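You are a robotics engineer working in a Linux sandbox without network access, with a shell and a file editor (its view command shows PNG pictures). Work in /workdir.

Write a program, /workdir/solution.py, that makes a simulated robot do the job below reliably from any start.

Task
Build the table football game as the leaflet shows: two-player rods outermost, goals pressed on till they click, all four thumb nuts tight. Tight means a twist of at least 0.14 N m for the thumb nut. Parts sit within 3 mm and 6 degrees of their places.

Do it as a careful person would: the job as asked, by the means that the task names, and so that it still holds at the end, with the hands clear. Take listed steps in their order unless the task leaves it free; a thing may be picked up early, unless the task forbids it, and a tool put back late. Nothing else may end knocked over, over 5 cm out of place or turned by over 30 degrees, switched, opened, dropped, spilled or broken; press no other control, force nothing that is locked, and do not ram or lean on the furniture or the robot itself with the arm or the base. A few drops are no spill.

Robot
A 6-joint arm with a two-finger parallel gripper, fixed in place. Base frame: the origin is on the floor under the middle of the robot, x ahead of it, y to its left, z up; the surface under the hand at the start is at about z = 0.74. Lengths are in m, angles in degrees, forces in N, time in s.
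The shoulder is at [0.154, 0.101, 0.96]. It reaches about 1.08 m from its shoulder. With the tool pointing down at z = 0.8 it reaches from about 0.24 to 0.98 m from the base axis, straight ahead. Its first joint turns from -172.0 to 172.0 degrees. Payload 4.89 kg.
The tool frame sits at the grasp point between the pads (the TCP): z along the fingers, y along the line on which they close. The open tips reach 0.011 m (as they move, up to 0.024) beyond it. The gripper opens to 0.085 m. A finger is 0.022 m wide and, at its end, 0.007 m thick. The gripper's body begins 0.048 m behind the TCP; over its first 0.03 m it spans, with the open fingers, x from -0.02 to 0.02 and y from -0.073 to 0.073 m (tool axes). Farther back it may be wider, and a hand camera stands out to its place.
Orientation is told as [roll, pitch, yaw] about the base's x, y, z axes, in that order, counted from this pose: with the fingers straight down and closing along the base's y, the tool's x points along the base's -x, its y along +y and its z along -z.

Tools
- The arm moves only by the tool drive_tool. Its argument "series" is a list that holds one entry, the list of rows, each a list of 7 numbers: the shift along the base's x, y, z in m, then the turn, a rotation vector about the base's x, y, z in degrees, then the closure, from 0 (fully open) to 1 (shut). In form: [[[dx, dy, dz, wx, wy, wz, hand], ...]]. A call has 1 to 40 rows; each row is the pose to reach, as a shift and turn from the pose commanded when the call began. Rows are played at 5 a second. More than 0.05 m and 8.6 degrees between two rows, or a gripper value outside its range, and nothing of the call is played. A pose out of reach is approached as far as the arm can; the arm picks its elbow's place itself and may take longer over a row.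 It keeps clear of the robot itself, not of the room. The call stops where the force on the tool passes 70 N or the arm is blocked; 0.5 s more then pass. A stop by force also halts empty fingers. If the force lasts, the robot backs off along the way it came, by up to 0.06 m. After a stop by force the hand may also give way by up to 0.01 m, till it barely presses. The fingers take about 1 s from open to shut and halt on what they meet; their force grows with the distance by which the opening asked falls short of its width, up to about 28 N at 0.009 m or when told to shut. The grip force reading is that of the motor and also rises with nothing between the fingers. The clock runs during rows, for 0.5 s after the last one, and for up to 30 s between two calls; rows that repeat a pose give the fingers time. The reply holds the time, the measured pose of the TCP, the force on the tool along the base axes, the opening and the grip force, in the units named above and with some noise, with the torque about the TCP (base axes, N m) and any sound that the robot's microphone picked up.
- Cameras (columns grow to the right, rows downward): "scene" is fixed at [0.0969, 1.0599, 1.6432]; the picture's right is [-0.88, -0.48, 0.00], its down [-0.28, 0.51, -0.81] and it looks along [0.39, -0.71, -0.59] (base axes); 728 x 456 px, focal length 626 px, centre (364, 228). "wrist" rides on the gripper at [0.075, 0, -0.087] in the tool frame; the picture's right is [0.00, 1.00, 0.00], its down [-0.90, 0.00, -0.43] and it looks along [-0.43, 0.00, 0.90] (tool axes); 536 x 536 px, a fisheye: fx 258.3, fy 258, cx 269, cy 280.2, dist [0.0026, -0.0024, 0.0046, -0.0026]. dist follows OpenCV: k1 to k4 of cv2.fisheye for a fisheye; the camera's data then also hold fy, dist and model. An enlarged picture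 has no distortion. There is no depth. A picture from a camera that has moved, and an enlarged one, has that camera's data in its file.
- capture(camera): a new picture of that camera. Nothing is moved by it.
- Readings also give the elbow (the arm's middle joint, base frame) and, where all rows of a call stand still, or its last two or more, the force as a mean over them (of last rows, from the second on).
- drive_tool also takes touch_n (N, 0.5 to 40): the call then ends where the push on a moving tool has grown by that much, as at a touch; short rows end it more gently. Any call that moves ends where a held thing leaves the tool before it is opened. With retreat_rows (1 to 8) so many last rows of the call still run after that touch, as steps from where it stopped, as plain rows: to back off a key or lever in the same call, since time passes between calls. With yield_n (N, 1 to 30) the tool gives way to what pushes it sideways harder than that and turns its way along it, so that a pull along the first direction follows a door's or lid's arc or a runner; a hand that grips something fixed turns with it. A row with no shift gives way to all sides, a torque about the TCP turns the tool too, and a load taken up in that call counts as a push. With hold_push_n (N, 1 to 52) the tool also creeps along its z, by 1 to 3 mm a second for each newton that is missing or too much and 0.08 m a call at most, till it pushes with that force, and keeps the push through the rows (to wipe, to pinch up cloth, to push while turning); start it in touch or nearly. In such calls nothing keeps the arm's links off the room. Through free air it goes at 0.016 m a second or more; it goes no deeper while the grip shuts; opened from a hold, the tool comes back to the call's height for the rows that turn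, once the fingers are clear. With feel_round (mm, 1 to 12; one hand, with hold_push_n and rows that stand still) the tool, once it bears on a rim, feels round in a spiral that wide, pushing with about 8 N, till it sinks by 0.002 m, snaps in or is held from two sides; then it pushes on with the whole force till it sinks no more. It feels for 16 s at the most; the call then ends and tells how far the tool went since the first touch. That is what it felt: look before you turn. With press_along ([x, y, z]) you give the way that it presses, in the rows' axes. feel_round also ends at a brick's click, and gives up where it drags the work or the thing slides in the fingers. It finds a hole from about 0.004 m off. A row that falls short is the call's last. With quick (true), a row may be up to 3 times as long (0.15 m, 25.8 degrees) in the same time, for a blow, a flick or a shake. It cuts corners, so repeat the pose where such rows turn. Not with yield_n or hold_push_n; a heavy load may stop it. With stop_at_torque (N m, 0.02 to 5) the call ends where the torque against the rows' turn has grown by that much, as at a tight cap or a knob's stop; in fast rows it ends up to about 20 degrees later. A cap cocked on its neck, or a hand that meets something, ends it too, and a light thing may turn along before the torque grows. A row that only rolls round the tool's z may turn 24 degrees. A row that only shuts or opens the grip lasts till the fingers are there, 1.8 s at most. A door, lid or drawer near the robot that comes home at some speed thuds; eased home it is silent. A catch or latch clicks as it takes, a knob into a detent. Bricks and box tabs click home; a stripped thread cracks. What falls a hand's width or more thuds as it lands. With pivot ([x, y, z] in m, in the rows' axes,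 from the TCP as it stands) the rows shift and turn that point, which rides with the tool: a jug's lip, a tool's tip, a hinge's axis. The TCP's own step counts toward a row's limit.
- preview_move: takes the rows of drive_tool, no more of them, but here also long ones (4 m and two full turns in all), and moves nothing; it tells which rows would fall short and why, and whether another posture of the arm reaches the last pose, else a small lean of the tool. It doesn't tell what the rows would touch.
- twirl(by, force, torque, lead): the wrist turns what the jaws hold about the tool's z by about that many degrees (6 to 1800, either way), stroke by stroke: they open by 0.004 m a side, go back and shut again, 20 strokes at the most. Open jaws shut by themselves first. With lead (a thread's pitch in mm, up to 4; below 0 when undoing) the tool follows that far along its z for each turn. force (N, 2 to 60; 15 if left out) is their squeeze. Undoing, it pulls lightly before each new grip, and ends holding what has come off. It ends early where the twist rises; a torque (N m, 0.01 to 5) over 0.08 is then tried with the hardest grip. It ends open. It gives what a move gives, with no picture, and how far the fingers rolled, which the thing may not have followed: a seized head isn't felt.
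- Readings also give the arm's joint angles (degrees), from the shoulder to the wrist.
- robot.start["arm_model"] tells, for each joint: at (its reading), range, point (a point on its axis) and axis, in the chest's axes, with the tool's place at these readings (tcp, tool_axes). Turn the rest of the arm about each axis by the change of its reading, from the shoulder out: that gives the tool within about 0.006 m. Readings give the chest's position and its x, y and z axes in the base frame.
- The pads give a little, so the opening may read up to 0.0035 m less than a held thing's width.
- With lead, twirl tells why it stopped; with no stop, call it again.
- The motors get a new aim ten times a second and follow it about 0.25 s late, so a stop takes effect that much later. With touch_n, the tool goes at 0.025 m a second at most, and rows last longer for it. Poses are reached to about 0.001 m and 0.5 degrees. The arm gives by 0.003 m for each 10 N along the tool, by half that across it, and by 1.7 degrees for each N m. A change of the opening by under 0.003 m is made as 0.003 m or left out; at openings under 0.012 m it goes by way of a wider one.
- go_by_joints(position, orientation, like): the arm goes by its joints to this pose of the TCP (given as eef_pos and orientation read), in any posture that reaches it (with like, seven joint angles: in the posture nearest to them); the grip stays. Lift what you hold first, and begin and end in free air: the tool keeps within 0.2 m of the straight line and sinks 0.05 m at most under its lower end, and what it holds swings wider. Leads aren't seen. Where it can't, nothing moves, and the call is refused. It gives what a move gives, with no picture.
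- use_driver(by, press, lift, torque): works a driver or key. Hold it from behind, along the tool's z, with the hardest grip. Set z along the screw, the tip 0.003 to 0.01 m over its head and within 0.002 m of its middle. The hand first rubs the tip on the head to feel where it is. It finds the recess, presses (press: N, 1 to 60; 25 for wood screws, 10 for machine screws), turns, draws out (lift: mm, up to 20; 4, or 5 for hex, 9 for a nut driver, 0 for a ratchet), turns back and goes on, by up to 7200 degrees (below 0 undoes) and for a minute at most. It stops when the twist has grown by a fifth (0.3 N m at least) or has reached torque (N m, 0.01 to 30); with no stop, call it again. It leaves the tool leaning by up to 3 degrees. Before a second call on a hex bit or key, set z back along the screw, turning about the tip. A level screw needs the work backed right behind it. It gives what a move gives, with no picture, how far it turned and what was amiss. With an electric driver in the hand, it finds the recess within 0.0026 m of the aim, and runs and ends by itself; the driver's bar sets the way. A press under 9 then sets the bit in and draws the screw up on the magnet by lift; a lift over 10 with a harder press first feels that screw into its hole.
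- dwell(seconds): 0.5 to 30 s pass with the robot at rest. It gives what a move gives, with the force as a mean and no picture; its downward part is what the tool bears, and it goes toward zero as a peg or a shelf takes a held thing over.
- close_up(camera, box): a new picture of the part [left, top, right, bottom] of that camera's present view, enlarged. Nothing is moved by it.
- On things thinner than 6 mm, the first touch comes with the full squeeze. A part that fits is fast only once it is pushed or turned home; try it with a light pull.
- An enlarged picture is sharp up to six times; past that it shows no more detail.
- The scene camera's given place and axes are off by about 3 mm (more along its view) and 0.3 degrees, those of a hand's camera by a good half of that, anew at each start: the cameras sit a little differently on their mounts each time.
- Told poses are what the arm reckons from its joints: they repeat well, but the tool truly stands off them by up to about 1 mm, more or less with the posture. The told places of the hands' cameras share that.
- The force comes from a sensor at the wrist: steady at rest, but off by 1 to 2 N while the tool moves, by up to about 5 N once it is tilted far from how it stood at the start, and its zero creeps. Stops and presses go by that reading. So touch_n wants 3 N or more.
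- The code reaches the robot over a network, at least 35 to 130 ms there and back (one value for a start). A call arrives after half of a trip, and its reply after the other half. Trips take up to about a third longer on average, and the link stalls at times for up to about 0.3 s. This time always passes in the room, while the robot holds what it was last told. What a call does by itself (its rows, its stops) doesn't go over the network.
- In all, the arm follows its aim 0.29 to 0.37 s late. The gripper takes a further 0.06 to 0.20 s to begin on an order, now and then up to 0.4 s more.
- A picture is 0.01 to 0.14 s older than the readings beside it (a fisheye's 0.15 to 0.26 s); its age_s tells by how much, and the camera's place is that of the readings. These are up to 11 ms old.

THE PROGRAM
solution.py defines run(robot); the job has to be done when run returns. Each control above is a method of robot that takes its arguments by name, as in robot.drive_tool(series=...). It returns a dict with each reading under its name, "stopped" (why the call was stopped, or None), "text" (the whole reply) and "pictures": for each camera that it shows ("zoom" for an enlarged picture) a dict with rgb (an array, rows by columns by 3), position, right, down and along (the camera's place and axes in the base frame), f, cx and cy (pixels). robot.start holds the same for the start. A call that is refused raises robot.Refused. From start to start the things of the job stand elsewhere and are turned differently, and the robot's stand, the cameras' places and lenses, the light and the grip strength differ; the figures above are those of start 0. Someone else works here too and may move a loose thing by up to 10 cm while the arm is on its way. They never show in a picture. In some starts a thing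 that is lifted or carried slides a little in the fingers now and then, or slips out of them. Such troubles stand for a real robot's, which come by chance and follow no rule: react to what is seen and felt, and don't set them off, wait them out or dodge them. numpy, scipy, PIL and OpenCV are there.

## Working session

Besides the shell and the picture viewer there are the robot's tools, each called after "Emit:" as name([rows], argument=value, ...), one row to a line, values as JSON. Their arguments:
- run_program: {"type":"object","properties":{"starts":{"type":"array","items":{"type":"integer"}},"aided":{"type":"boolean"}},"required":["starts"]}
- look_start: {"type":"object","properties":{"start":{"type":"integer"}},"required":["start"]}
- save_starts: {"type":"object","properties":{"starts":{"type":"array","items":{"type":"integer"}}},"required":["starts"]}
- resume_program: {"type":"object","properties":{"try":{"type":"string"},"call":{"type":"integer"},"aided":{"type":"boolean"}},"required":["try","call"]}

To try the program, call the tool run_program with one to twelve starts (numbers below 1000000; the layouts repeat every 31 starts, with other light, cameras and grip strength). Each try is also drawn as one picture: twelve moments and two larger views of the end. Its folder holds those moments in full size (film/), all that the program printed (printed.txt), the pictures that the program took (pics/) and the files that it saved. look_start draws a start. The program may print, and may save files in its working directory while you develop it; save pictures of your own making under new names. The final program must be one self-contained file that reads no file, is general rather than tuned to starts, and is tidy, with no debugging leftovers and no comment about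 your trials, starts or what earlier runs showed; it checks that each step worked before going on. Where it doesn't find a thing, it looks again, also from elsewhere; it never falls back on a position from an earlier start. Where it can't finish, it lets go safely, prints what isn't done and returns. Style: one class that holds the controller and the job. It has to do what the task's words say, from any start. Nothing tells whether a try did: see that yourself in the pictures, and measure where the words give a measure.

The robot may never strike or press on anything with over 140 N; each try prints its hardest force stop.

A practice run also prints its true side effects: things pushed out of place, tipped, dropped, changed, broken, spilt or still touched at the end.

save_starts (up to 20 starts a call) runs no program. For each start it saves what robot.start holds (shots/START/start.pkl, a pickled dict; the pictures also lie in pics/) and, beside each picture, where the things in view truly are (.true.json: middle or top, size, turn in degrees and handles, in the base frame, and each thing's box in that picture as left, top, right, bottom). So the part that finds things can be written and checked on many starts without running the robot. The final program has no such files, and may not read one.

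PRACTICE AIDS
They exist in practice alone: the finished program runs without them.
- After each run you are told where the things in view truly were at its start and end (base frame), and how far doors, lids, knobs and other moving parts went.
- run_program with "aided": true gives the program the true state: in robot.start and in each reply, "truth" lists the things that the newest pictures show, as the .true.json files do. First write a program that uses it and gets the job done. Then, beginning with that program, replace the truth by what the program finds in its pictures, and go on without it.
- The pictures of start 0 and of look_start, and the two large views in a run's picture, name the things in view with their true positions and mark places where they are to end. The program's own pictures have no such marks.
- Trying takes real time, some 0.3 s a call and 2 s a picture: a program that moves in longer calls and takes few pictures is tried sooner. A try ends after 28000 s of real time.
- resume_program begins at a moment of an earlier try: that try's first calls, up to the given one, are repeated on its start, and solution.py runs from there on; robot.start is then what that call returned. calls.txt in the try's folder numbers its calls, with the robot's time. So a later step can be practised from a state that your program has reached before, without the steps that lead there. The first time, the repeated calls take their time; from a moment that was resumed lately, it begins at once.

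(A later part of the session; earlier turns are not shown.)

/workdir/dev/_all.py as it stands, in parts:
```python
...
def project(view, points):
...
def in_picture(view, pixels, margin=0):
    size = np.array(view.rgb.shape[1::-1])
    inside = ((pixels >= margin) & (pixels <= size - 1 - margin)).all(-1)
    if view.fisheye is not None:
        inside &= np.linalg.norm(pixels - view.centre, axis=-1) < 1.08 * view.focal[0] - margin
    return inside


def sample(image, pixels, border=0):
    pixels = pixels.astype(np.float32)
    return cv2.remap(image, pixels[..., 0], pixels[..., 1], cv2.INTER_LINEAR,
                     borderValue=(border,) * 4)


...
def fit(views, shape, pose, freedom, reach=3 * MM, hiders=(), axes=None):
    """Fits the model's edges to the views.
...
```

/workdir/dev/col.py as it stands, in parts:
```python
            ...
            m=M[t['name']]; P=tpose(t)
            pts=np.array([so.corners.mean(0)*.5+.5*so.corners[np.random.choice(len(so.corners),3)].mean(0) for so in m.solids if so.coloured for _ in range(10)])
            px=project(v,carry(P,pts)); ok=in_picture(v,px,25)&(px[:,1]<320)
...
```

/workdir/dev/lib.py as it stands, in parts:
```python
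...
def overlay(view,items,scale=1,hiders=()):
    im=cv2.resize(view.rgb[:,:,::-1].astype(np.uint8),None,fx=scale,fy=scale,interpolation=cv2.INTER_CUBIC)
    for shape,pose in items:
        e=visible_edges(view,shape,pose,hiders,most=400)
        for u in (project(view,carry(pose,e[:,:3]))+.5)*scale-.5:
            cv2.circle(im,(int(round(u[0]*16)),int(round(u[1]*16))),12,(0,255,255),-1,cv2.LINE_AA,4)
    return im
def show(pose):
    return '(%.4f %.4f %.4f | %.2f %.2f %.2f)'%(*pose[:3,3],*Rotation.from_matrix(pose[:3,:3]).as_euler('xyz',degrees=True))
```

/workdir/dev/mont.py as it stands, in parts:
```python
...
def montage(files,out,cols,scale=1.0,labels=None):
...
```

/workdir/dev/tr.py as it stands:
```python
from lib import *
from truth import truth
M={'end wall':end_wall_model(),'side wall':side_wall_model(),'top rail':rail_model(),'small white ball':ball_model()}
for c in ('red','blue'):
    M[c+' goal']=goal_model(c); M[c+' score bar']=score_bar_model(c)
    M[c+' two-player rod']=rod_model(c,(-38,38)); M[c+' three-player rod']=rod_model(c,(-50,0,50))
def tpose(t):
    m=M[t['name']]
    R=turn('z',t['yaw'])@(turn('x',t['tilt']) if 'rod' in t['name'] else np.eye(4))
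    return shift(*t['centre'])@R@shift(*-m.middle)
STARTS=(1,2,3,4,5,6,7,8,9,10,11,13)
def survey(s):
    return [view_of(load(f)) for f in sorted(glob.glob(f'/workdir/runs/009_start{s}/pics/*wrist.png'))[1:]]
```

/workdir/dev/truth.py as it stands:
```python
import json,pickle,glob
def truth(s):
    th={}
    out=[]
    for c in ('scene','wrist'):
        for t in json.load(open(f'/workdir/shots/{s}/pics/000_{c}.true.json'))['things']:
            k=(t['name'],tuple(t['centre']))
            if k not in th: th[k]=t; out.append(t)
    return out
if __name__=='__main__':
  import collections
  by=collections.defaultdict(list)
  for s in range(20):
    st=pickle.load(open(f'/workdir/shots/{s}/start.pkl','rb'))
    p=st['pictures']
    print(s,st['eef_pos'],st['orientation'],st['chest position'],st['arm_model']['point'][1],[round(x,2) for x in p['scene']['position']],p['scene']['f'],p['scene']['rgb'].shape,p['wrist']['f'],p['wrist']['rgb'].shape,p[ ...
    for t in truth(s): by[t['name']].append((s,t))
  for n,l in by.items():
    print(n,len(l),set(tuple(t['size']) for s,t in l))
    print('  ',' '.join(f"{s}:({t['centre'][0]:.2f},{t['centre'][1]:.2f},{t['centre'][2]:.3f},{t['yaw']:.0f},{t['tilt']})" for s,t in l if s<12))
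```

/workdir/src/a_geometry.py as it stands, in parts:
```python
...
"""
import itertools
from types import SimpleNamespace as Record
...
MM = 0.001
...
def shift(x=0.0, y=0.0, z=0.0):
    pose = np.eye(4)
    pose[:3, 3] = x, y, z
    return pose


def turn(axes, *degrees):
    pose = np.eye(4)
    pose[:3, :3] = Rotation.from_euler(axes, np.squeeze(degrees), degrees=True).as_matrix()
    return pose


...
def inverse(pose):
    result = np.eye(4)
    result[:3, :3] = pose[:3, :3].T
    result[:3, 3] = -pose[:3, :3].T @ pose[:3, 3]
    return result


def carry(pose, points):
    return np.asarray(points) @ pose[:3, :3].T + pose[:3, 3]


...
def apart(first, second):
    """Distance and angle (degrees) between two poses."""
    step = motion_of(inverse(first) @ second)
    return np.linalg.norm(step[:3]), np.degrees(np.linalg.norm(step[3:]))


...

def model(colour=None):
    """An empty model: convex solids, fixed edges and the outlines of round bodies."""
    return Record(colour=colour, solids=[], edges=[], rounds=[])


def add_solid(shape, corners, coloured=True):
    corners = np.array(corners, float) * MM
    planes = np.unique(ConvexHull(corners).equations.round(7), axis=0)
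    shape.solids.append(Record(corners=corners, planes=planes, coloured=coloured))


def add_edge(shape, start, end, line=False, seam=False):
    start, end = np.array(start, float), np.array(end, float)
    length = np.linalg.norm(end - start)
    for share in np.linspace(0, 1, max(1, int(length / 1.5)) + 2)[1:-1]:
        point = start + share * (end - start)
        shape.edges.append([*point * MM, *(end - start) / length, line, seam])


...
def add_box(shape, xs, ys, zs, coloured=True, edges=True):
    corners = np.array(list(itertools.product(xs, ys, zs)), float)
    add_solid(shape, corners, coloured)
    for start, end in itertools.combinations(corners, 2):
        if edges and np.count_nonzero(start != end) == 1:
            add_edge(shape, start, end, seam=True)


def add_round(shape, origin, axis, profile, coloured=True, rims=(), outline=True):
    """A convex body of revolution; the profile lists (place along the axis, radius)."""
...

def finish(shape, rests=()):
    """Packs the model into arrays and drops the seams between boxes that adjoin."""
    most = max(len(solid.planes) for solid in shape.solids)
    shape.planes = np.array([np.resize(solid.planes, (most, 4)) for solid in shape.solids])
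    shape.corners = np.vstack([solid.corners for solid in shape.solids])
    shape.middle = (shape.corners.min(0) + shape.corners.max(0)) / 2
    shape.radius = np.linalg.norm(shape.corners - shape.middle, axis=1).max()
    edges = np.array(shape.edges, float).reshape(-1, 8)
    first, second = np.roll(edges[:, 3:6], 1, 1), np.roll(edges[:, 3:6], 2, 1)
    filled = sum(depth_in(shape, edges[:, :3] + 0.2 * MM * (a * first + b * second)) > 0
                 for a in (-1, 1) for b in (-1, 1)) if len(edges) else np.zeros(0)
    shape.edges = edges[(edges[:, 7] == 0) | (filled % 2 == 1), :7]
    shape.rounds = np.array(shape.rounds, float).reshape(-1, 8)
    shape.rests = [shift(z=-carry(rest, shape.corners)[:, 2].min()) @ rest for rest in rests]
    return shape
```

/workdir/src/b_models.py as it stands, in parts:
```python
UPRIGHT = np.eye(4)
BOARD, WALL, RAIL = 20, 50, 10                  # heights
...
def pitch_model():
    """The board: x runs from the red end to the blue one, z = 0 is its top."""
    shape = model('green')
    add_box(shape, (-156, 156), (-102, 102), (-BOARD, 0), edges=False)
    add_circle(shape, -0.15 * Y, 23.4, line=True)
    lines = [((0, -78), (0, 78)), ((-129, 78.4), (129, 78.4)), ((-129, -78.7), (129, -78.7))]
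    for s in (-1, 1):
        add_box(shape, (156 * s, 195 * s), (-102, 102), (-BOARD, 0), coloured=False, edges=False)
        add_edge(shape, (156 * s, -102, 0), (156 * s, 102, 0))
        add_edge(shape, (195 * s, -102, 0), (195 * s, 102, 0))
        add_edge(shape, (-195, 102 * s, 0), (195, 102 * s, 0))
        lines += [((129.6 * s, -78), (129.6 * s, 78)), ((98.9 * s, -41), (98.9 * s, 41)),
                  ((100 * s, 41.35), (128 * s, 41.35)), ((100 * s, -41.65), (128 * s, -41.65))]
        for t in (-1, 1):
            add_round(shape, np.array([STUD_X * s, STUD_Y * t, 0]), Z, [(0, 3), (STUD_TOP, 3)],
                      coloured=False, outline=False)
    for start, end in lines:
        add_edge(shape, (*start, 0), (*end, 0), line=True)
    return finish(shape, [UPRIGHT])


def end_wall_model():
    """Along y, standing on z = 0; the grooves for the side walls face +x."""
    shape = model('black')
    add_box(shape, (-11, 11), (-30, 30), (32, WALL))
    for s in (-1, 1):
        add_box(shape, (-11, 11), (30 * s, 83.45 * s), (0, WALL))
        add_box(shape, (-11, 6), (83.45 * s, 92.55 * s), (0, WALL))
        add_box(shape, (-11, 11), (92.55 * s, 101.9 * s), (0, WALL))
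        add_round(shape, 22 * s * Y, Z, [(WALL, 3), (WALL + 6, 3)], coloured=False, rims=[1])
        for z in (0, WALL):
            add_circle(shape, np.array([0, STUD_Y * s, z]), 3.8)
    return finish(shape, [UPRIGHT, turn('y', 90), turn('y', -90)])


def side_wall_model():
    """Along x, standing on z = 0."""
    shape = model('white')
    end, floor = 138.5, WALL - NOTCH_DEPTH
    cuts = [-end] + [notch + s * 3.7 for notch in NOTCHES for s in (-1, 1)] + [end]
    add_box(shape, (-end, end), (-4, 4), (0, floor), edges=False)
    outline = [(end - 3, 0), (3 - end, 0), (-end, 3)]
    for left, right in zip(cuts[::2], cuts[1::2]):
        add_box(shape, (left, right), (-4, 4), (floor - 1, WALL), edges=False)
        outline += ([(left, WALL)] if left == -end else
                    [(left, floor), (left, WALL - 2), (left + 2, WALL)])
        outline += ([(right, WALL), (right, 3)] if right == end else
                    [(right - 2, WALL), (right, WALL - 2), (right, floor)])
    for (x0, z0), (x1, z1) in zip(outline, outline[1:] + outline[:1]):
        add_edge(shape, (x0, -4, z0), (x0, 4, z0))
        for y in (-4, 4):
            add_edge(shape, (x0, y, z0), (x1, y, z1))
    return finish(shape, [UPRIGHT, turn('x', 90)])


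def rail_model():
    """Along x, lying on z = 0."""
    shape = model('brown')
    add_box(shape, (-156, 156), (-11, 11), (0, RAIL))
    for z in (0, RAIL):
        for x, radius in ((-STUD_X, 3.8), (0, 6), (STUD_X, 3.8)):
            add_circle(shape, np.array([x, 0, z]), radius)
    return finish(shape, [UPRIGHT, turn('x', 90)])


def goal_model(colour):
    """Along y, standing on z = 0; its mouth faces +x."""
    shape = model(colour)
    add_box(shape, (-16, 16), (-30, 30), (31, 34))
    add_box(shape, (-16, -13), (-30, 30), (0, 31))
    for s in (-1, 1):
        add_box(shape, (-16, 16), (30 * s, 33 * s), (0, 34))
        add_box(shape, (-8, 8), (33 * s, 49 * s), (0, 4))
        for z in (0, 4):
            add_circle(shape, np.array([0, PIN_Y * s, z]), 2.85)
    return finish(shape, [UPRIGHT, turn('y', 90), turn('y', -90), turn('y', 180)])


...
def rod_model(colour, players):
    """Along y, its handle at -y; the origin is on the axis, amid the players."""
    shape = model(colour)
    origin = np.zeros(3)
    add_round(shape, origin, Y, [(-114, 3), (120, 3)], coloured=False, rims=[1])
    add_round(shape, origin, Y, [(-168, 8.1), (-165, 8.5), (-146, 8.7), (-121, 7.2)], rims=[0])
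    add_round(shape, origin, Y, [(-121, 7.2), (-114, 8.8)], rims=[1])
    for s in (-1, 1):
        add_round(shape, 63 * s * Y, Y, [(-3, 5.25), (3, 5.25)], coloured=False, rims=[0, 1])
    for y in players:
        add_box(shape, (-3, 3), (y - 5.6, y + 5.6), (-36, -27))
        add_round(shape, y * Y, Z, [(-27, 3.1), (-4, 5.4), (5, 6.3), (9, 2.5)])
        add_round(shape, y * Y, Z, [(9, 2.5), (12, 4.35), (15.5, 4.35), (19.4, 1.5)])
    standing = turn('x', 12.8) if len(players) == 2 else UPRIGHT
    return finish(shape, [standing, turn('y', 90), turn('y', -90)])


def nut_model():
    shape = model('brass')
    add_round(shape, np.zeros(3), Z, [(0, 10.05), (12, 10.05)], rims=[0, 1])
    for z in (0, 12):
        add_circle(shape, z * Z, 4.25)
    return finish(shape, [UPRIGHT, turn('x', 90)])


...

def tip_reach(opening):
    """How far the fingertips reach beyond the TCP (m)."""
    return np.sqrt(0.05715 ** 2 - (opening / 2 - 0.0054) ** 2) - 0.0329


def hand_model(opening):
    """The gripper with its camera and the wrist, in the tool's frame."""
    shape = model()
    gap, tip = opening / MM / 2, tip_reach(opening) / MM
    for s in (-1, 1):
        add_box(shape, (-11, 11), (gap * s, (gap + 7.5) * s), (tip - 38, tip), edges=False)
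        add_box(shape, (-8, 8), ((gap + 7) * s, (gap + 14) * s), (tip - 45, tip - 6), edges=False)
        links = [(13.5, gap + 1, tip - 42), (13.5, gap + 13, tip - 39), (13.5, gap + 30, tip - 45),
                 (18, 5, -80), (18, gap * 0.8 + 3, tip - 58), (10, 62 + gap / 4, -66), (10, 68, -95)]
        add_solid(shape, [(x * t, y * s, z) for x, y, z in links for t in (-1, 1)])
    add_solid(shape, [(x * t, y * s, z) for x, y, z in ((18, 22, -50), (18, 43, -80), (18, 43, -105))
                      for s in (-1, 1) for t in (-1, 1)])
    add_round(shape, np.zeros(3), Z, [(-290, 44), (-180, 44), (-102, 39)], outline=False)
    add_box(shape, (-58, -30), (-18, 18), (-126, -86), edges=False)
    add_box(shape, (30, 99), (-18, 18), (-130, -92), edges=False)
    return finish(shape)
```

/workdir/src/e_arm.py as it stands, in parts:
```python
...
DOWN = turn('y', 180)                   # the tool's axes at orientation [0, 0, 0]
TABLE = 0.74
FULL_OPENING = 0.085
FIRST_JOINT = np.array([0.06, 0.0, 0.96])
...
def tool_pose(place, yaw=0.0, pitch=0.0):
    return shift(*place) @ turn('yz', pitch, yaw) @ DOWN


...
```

```bash
cd /workdir; python - <<'E'
import re
a=open('src/a_geometry.py').read()
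a=a.replace('''def model(colour=None):
    """An empty model: convex solids, fixed edges and the outlines of round bodies."""
    return Record(colour=colour, solids=[], edges=[], rounds=[])


def add_solid(shape, corners, coloured=True):
    corners = np.array(corners, float) * MM
    planes = np.unique(ConvexHull(corners).equations.round(7), axis=0)
    shape.solids.append(Record(corners=corners, planes=planes, coloured=coloured))
''','''def model(colour=None, period=360):
    """An empty model: convex solids, fixed edges and the outlines of round bodies.

    It looks the same when turned by the period (degrees) about its z.
    """
    return Record(colour=colour, period=period, solids=[], edges=[], rounds=[])


def add_solid(shape, corners, colour=None):
    corners = np.array(corners, float) * MM
    planes = np.unique(ConvexHull(corners).equations.round(7), axis=0)
    shape.solids.append(Record(corners=corners, planes=planes, colour=colour or shape.colour))
''')
a=a.replace("coloured=True","colour=None").replace(", coloured)",", colour)")
a=a.replace('''def finish(shape, rests=()):
    """Packs the model into arrays and drops the seams between boxes that adjoin."""''','''def finish(shape, rests=(), fallen=(), racked=None):
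    """Packs the model into arrays and drops the seams between boxes that adjoin.

    The rests tell how it stands on the table and the fallen ones how it lies there;
    racked is its height in its rack.
    """''')
a=a.replace('''    shape.rests = [shift(z=-carry(rest, shape.corners)[:, 2].min()) @ rest for rest in rests]
''','''    shape.rests, shape.fallen = ([shift(z=-carry(rest, shape.corners)[:, 2].min()) @ rest for rest in group]
                                 for group in (rests, fallen))
    shape.rests += [shift(z=racked * MM)] if racked else []
''')
open('src/a_geometry.py','w').write(a)
b=open('src/b_models.py').read()
b=b.replace("coloured=False","colour='other'")
b=b.replace("for s in (-1, 1):\n        add_box(shape, (156 * s, 195 * s), (-102, 102), (-BOARD, 0), colour='other', edges=False)",
"for s, colour in ((-1, 'red'), (1, 'blue')):\n        add_box(shape, (156 * s, 195 * s), (-102, 102), (-BOARD, 0), colour, edges=False)\n        add_box(shape, (99 * s, 129 * s), (-41, 41), (-1, 0), colour, edges=False)")
b=b.replace("""    return finish(shape, [UPRIGHT, turn('y', 90), turn('y', -90)])


def side_wall_model""","""    return finish(shape, [UPRIGHT], [turn('y', 90), turn('y', -90)])


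def side_wall_model""")
b=b.replace("""    shape = model('white')
    end, floor""","""    shape = model('white', 180)
    end, floor""")
b=b.replace("""    return finish(shape, [UPRIGHT, turn('x', 90)])


def rail_model""","""    return finish(shape, [], [UPRIGHT, turn('x', 90)], racked=8)


def rail_model""")
b=b.replace("model('brown')","model('brown', 180)")
b=b.replace("""    return finish(shape, [UPRIGHT, turn('x', 90)])


def goal_model""","""    return finish(shape, [], [UPRIGHT, turn('x', 90)], racked=24)


def goal_model""")
b=b.replace("finish(shape, [UPRIGHT, turn('y', 90), turn('y', -90), turn('y', 180)])","finish(shape, [UPRIGHT], [turn('y', 90), turn('y', -90), turn('y', 180)])")
b=b.replace("finish(shape, [UPRIGHT, turn('y', 90), turn('y', -90)])","finish(shape, [UPRIGHT], [turn('y', 90), turn('y', -90)])")
b=b.replace("finish(shape, [standing, turn('y', 90), turn('y', -90)])","finish(shape, [standing], [turn('y', 90), turn('y', -90)], racked=48)")
b=b.replace("model('brass')","model('brass', 0)").replace("finish(shape, [UPRIGHT, turn('x', 90)])","finish(shape, [UPRIGHT], [turn('x', 90)])")
b=b.replace("""    shape = model('white')
    angles""","""    shape = model('white', 0)
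    angles""")
b=b.replace('''def tip_reach''','''def rod_rack_model():
    shape = model('wood', 180)
    add_box(shape, (-100, 100), (-84, 84), (0, 8))
    for s in (-1, 1):
        add_box(shape, (-100, 100), (84 * s, 92 * s), (0, 52))
    return finish(shape, [UPRIGHT])


def wall_rack_model():
    shape = model('wood', 180)
    add_box(shape, (-62, 62), (-104, 104), (0, 8))
    for s in (-1, 1):
        add_box(shape, (62 * s, 78 * s), (-104, 104), (0, 24))
    return finish(shape, [UPRIGHT])


def tray_model():
    shape = model('wood', 180)
    add_box(shape, (-18, 18), (-50, 50), (0, 12))
    return finish(shape, [UPRIGHT])


def peg_board_model():
    """A game that stands nearby, with room for its tall pegs on either half."""
    shape = model('wood', 180)
    add_box(shape, (-30, 30), (-113, 113), (0, 20))
    add_box(shape, (-14, 14), (-100, 100), (20, 175), 'other', edges=False)
    return finish(shape, [UPRIGHT])


def leaflet_model():
    """It leans back toward +x."""
    shape = model('white')
    slope = np.array([0.5, 0, 0.866])
    for low, high, colour in ((0, 110, None), (110, 302, 'other')):
        add_solid(shape, [at * slope + (x, y, 0) for at in (low, high) for x in (0, 4) for y in (-208, 208)],
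                  colour)
    add_edge(shape, -208 * Y, 208 * Y)
    for y in (-208, 208):
        add_edge(shape, y * Y, y * Y + 302 * slope)
    return finish(shape, [UPRIGHT])


def tip_reach''')
b=b.replace('''def hand_model(opening):
    """The gripper with its camera and the wrist, in the tool's frame."""''','''@functools.cache
def hand_model(opening, whole=True):
    """The gripper in the tool's frame; if whole, with its camera and the wrist."""''')
b=b.replace('''    add_round(shape, np.zeros(3), Z, [(-290, 44), (-180, 44), (-102, 39)], outline=False)
    add_box(shape, (-58, -30), (-18, 18), (-126, -86), edges=False)
    add_box(shape, (30, 99), (-18, 18), (-130, -92), edges=False)
''','''    if whole:
        add_round(shape, np.zeros(3), Z, [(-290, 44), (-180, 44), (-102, 39)], outline=False)
        add_box(shape, (-58, -30), (-18, 18), (-126, -86), edges=False)
        add_box(shape, (30, 99), (-18, 18), (-130, -84), edges=False)
''')
open('src/b_models.py','w').write(b)
a=open('src/a_geometry.py').read().replace("import itertools","import functools\nimport itertools")
open('src/a_geometry.py','w').write(a)
e=open('src/e_arm.py').read().replace("TABLE = 0.74\n","")
open('src/e_arm.py','w').write(e)
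E
cat > src/d_search.py <<'E'


# ---------------------------------------------------------- finding things

TABLE = 0.74
CELL, PLAN_CORNER, PLAN_SIZE = 2.5 * MM, np.array([0.0, -1.1]), (520, 880)
PLAN_LEVEL = TABLE + 0.02


def colours_of(view):
    """The picture's colour classes, judged against the colour of the table."""
    logs = np.log(cv2.GaussianBlur(view.rgb, (0, 0), 0.7) + 4)
    red, blue, light = logs[..., 0] - logs[..., 1], logs[..., 2] - logs[..., 1], logs[..., 1]
    table = (red < -0.02) & (red > -0.35) & (blue > -0.03) & (blue < 0.22) & (light > 4.0)
    table[int(0.63 * len(table)):] = False
    usual = [np.median(c[table]) if table.sum() > 2000 else fallback
             for c, fallback in ((red, -0.12), (blue, 0.08), (light, 4.8))]
    red, blue, light = red - usual[0], blue - usual[1], light - usual[2]
    warm = red - blue
    return {'red': (red > 0.35) & (blue > -0.4 * red) & (blue < 0.2),
            'blue': (blue > 0.2) & (red < 0.12),
            'green': (red < -0.15) & (blue < -0.25),
            'white': (warm > 0.17) & (warm < 0.52) & (red > 0.05) & (blue < -0.04) & (light > -0.25),
            'black': ((np.hypot(red - 0.12, blue + 0.05) < 0.22) & (light < -0.12)
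                      & ((warm > 0.14) | (light < -0.95))),
            'brown': (red > 0.28) & (blue < -0.4 * red) & (blue > -1.02 * red),
            'wood': (blue < -0.95 * red) & (blue > -2 * red) & (warm > 0.5),
            'brass': (red > 0.03) & (blue < -1.8 * red) & (warm > 0.5)}


def paint(view, shape, pose, colour=None):
    """The outlines of the model's solids, as the view shows them on the plan (in 1/16 cells)."""
    eye, outlines = view.pose[:3, 3], []
    for solid in shape.solids:
        if colour in (None, solid.colour):
            rays = carry(pose, solid.corners) - eye
            places = eye[:2] + rays[:, :2] * (PLAN_LEVEL - eye[2]) / np.minimum(rays[:, 2:], -5 * MM)
            outlines.append(cv2.convexHull(((places - PLAN_CORNER) / CELL * 16).round().astype(np.int32)))
    return outlines


def fill(outlines, size=PLAN_SIZE, corner=(0, 0)):
    mask = np.zeros(size[::-1], np.uint8)
    for outline in outlines:
        cv2.fillConvexPoly(mask, outline - 16 * np.int32(corner), 255, cv2.LINE_AA, 4)
    return (mask > 200).astype(np.uint8)


def evidence(view, colour, known):
    """A plan of the table: 1 where the colour is, -1 where it is not, 0 where hidden or explained."""
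    if not view.maps:
        cells = np.stack(np.meshgrid(*map(np.arange, PLAN_SIZE)), -1) * CELL + PLAN_CORNER
        pixels = project(view, np.dstack([cells, np.full(cells.shape[:2], PLAN_LEVEL)]))
        covered = fill([outline for hider in view.hiders for outline in paint(view, *hider)])
        seen = in_picture(view, pixels, 3) & (cv2.dilate(covered, np.ones((7, 7))) == 0)
        view.maps = {name: ((sample(np.float32(mask), pixels) > 0.5) * 2 - 1).astype(np.int8) * seen
                     for name, mask in colours_of(view).items()}
    explained = fill([outline for other in known for outline in paint(view, *other, colour)])
    plan = view.maps[colour].astype(np.float32)
    plan[(cv2.dilate(explained, np.ones((5, 5))) > 0) & (plan > 0)] = 0
    return plan


def stencil(view, shape, pose, colour):
    """Weights for the model's outline and the margin round it, and their corner on the plan."""
    outlines = paint(view, shape, pose, colour)
    spots = np.vstack(outlines).reshape(-1, 2) // 16
    corner = spots.min(0) - 4
    size = np.minimum(spots.max(0) + 6 - corner, 400)
    inside, whole = fill(outlines, size, corner), fill(paint(view, shape, pose), size, corner)
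    margin = cv2.dilate(inside, np.ones((7, 7))) > cv2.dilate(whole, np.ones((3, 3)))
    return np.float32(inside / max(inside.sum(), 1) - margin / max(margin.sum(), 1)) / 2, corner


def slide(view, plan, shape, pose, colour, box=None, reach=0):
    """Shifts the model to where it matches the plan best, with its thickest place within the box.

    Returns the match, 1 at best, and the pose.
    """
    weights, corner = stencil(view, shape, pose, colour)
    low, size = corner - reach, np.array([2 * reach + 1] * 2)
    if box is not None:
        low, size = box[:2] - cv2.minMaxLoc(cv2.GaussianBlur(weights, (0, 0), 2.5))[3], box[2:4]
    window = cv2.warpAffine(plan, np.float32([[1, 0, -low[0]], [0, 1, -low[1]]]),
                            size + weights.shape[::-1] - 1, flags=cv2.INTER_NEAREST)
    _, match, _, place = cv2.minMaxLoc(cv2.matchTemplate(window, weights, cv2.TM_CCORR))
    eye = view.pose[2, 3]
    scale = (eye - carry(pose, shape.middle)[2]) / (eye - PLAN_LEVEL)
    return match, shift(*(low + place - corner) * CELL * scale) @ pose


def likeness(view, shape, pose, known):
    """How well the model's colours match the view."""
    colours = {solid.colour for solid in shape.solids} - {'other'}
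    return np.mean([slide(view, evidence(view, colour, known), shape, pose, colour, reach=1)[0]
                    for colour in colours])


def spun(shape, pose, degrees):
    middle = shift(*carry(pose, shape.middle))
    return middle @ turn('z', degrees) @ inverse(middle) @ pose


def search(view, shape, rests, known, near=None):
    """The places in the view that look like the model: (match, pose), the best first."""
    plan = evidence(view, shape.colour, known)
    blobs = cv2.morphologyEx(np.uint8(plan > 0), cv2.MORPH_OPEN, np.ones((2, 2)))
    blobs = cv2.morphologyEx(blobs, cv2.MORPH_CLOSE, np.ones((3, 3)))
    _, _, boxes, middles = cv2.connectedComponentsWithStats(blobs)
    found = []
    for box, middle in zip(boxes[1:], middles[1:] * CELL + PLAN_CORNER):
        if box[4] < 15 or near is not None and np.linalg.norm(middle - near[:2]) > 0.16 + shape.radius:
            continue
        for rest in rests:
            start = shift(*middle - carry(rest, shape.middle)[:2], TABLE) @ rest
            if not 0.12 < box[4] / max((stencil(view, shape, start, shape.colour)[0] > 0).sum(), 1) < 6:
                continue
            upright = rest[2, 2] > 0.9
            yaws = range(0, max(shape.period, 1) if upright else 360, 10 if shape.radius > 0.08 else 15)
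            tries = [slide(view, plan, shape, spun(shape, start, yaw), shape.colour, box) for yaw in yaws]
            match, pose = max(tries, key=lambda one: one[0])
            for step in (0, 5, 2.5, 1.2) if match > 0.15 else ():
                match, pose = max((slide(view, plan, shape, spun(shape, pose, by), shape.colour, reach=5)
                                   for by in {-step, 0, step}), key=lambda one: one[0])
            found.append((match, pose))
    return sorted(found, key=lambda one: -one[0])
E
sed -i 's/so.coloured/so.colour==m.colour/' dev/col.py
cat > dev/s1.py <<'E'
from tr import *
M.update({'pitch':pitch_model(),'leaflet':leaflet_model(),'rod rack':rod_rack_model(),'wall rack':wall_rack_model(),'tray':tray_model(),'peg board':peg_board_model(),'nut':nut_model()})
ORDER=['pitch','leaflet','rod rack','peg board','wall rack','tray','red goal','blue goal','red three-player rod','red two-player rod','blue three-player rod','blue two-player rod','red score bar','blue score bar']+['end wall','side wall','top rail','small white ball']*2+['nut']*4
MOUNT=None
for s in map(int,sys.argv[1:]):
    V=survey(s)
    for v,y in zip(V,(0.58,0.24,-0.10,-0.46)):
        v.hiders=[(hand_model(0.085,False),tool_pose([0.63,y,1.03],-90,8))]
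    known=[]; T=truth(s); line=[]
    for n in ORDER:
        t0=time.time(); m=M[n]
        c=sorted([(sc,k,p) for k,v in enumerate(V) for sc,p in search(v,m,m.rests,known)],key=lambda x:-x[0])
        if not c: print(s,n,'NONE'); continue
        t1=time.time()
        sc,k,p=c[0]
        if m.period==360:
            q=spun(m,p,180)
            a,b=(sum(likeness(v,m,x,known) for v in V) for x in (p,q))
            if b>a and 'rod' not in n and n!='leaflet': p=q
        p2,share,cnt=fit([V[k]],m,p,[5,5,5 if 'rod' in n else 2,.3,.3,3] if 'rod' not in n or 'rack' in n else [5,5,5,5,10,3],5*MM)
        rival=max([x[0] for x in c if np.linalg.norm(carry(x[2],m.middle)-carry(p,m.middle))>0.03] or [0])
        err=min([(np.linalg.norm(carry(tpose(t),m.middle)-carry(p2,m.middle))/MM,apart(tpose(t),p2)[1]) for t in T if t['name']==n] or [(0,0)])
        print(s,'%-22s'%n,'match %.2f rival %.2f share %.2f n %3d view %d err %.1f mm %.1f deg  t %.2f %.2f'%(sc,rival,share,cnt,k,*err,t1-t0,time.time()-t1), show(p2) if err[0]==0 else '')
        known.append((m,p2))
    montage([overlay(v,known+v.hiders,1.8) for v in V],f'/workdir/dev/m1.png',2)
E
cd dev; python s1.py 2
```

```text
2 pitch                  match 0.85 rival 0.29 share 0.92 n 578 view 2 err 0.0 mm 0.0 deg  t 0.71 0.12 (0.7645 -0.1119 0.7593 | -0.01 -0.13 -90.16)
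2 leaflet                match 0.68 rival 0.48 share 0.89 n 479 view 1 err 0.0 mm 0.0 deg  t 0.44 0.07 (0.9488 0.2483 0.7429 | -0.01 -0.06 -0.76)
2 rod rack               match 0.78 rival 0.47 share 0.89 n 567 view 1 err 0.0 mm 0.0 deg  t 0.25 0.07 (0.7740 0.2226 0.7427 | 0.06 0.02 89.87)
2 peg board              match 0.68 rival 0.50 share 0.65 n 365 view 0 err 0.0 mm 0.0 deg  t 0.29 0.05 (0.7002 0.7065 0.7398 | -0.01 0.03 -0.25)
2 wall rack              match 0.58 rival 0.41 share 0.48 n 605 view 3 err 0.0 mm 0.0 deg  t 0.11 0.07 (0.6536 -0.5468 0.7410 | -0.01 0.05 -1.92)
2 tray                   match 0.86 rival 0.50 share 0.93 n 294 view 1 err 0.0 mm 0.0 deg  t 0.17 0.04 (0.8836 0.4273 0.7389 | -0.07 -0.12 0.42)
2 red goal               match 0.97 rival 0.51 share 0.88 n 409 view 1 err 2.3 mm 0.9 deg  t 0.23 0.06 
2 blue goal              match 0.93 rival 0.45 share 0.91 n 388 view 1 err 3.1 mm 0.3 deg  t 0.20 0.06 
2 red three-player rod   match 0.70 rival 0.58 share 0.76 n 694 view 2 err 3.8 mm 0.8 deg  t 0.85 0.15 
2 red two-player rod     match 0.75 rival 0.57 share 0.83 n 612 view 1 err 3.0 mm 2.5 deg  t 0.70 0.11 
2 blue three-player rod  match 0.67 rival 0.50 share 0.93 n 583 view 1 err 3.8 mm 0.6 deg  t 1.08 0.14 
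2 blue two-player rod    match 0.84 rival 0.57 share 0.79 n 649 view 1 err 2.0 mm 2.2 deg  t 0.87 0.12 
2 red score bar          match 0.87 rival 0.33 share 0.66 n 406 view 1 err 3.4 mm 179.6 deg  t 0.13 0.08 
2 blue score bar         match 0.83 rival 0.26 share 0.83 n 416 view 0 err 2.4 mm 179.9 deg  t 0.15 0.08 
2 end wall               match 0.78 rival 0.74 share 0.86 n 422 view 3 err 2.5 mm 0.6 deg  t 1.02 0.08 
2 side wall              match 0.86 rival 0.61 share 0.86 n 377 view 3 err 2.6 mm 0.1 deg  t 0.29 0.05 
2 top rail               match 0.64 rival 0.54 share 0.95 n 303 view 3 err 3.2 mm 0.1 deg  t 0.06 0.03 
2 small white ball       match 0.81 rival 0.73 share 0.00 n   4 view 3 err 771.8 mm 120.0 deg  t 0.13 0.00 
2 end wall               match 0.74 rival 0.44 share 0.86 n 355 view 2 err 2.0 mm 179.5 deg  t 0.91 0.07 
2 side wall              match 0.61 rival 0.49 share 0.83 n 377 view 3 err 2.3 mm 0.1 deg  t 0.28 0.06 
2 top rail               match 0.54 rival 0.00 share 0.93 n 297 view 3 err 8.8 mm 0.2 deg  t 0.04 0.04 
2 small white ball       match 0.67 rival 0.60 share 0.50 n  12 view 1 err 3.3 mm 42.0 deg  t 0.13 0.01 
2 nut                    match 0.79 rival 0.79 share 0.93 n  95 view 0 err 0.0 mm 0.0 deg  t 0.10 0.02 (0.7061 0.6758 0.7386 | 0.02 -0.07 5.00)
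2 nut                    match 0.79 rival 0.69 share 0.65 n  95 view 0 err 0.0 mm 0.0 deg  t 0.10 0.02 (0.7361 0.7803 0.7413 | -0.05 -0.00 0.00)
2 nut                    match 0.69 rival 0.69 share 0.85 n  95 view 2 err 0.0 mm 0.0 deg  t 0.09 0.02 (0.9493 -0.0149 0.7388 | -0.00 -0.02 -0.00)
2 nut                    match 0.69 rival 0.64 share 0.27 n  96 view 2 err 0.0 mm 0.0 deg  t 0.09 0.02 (0.2922 -0.0729 0.7392 | 0.02 -0.00 -2.50)
```

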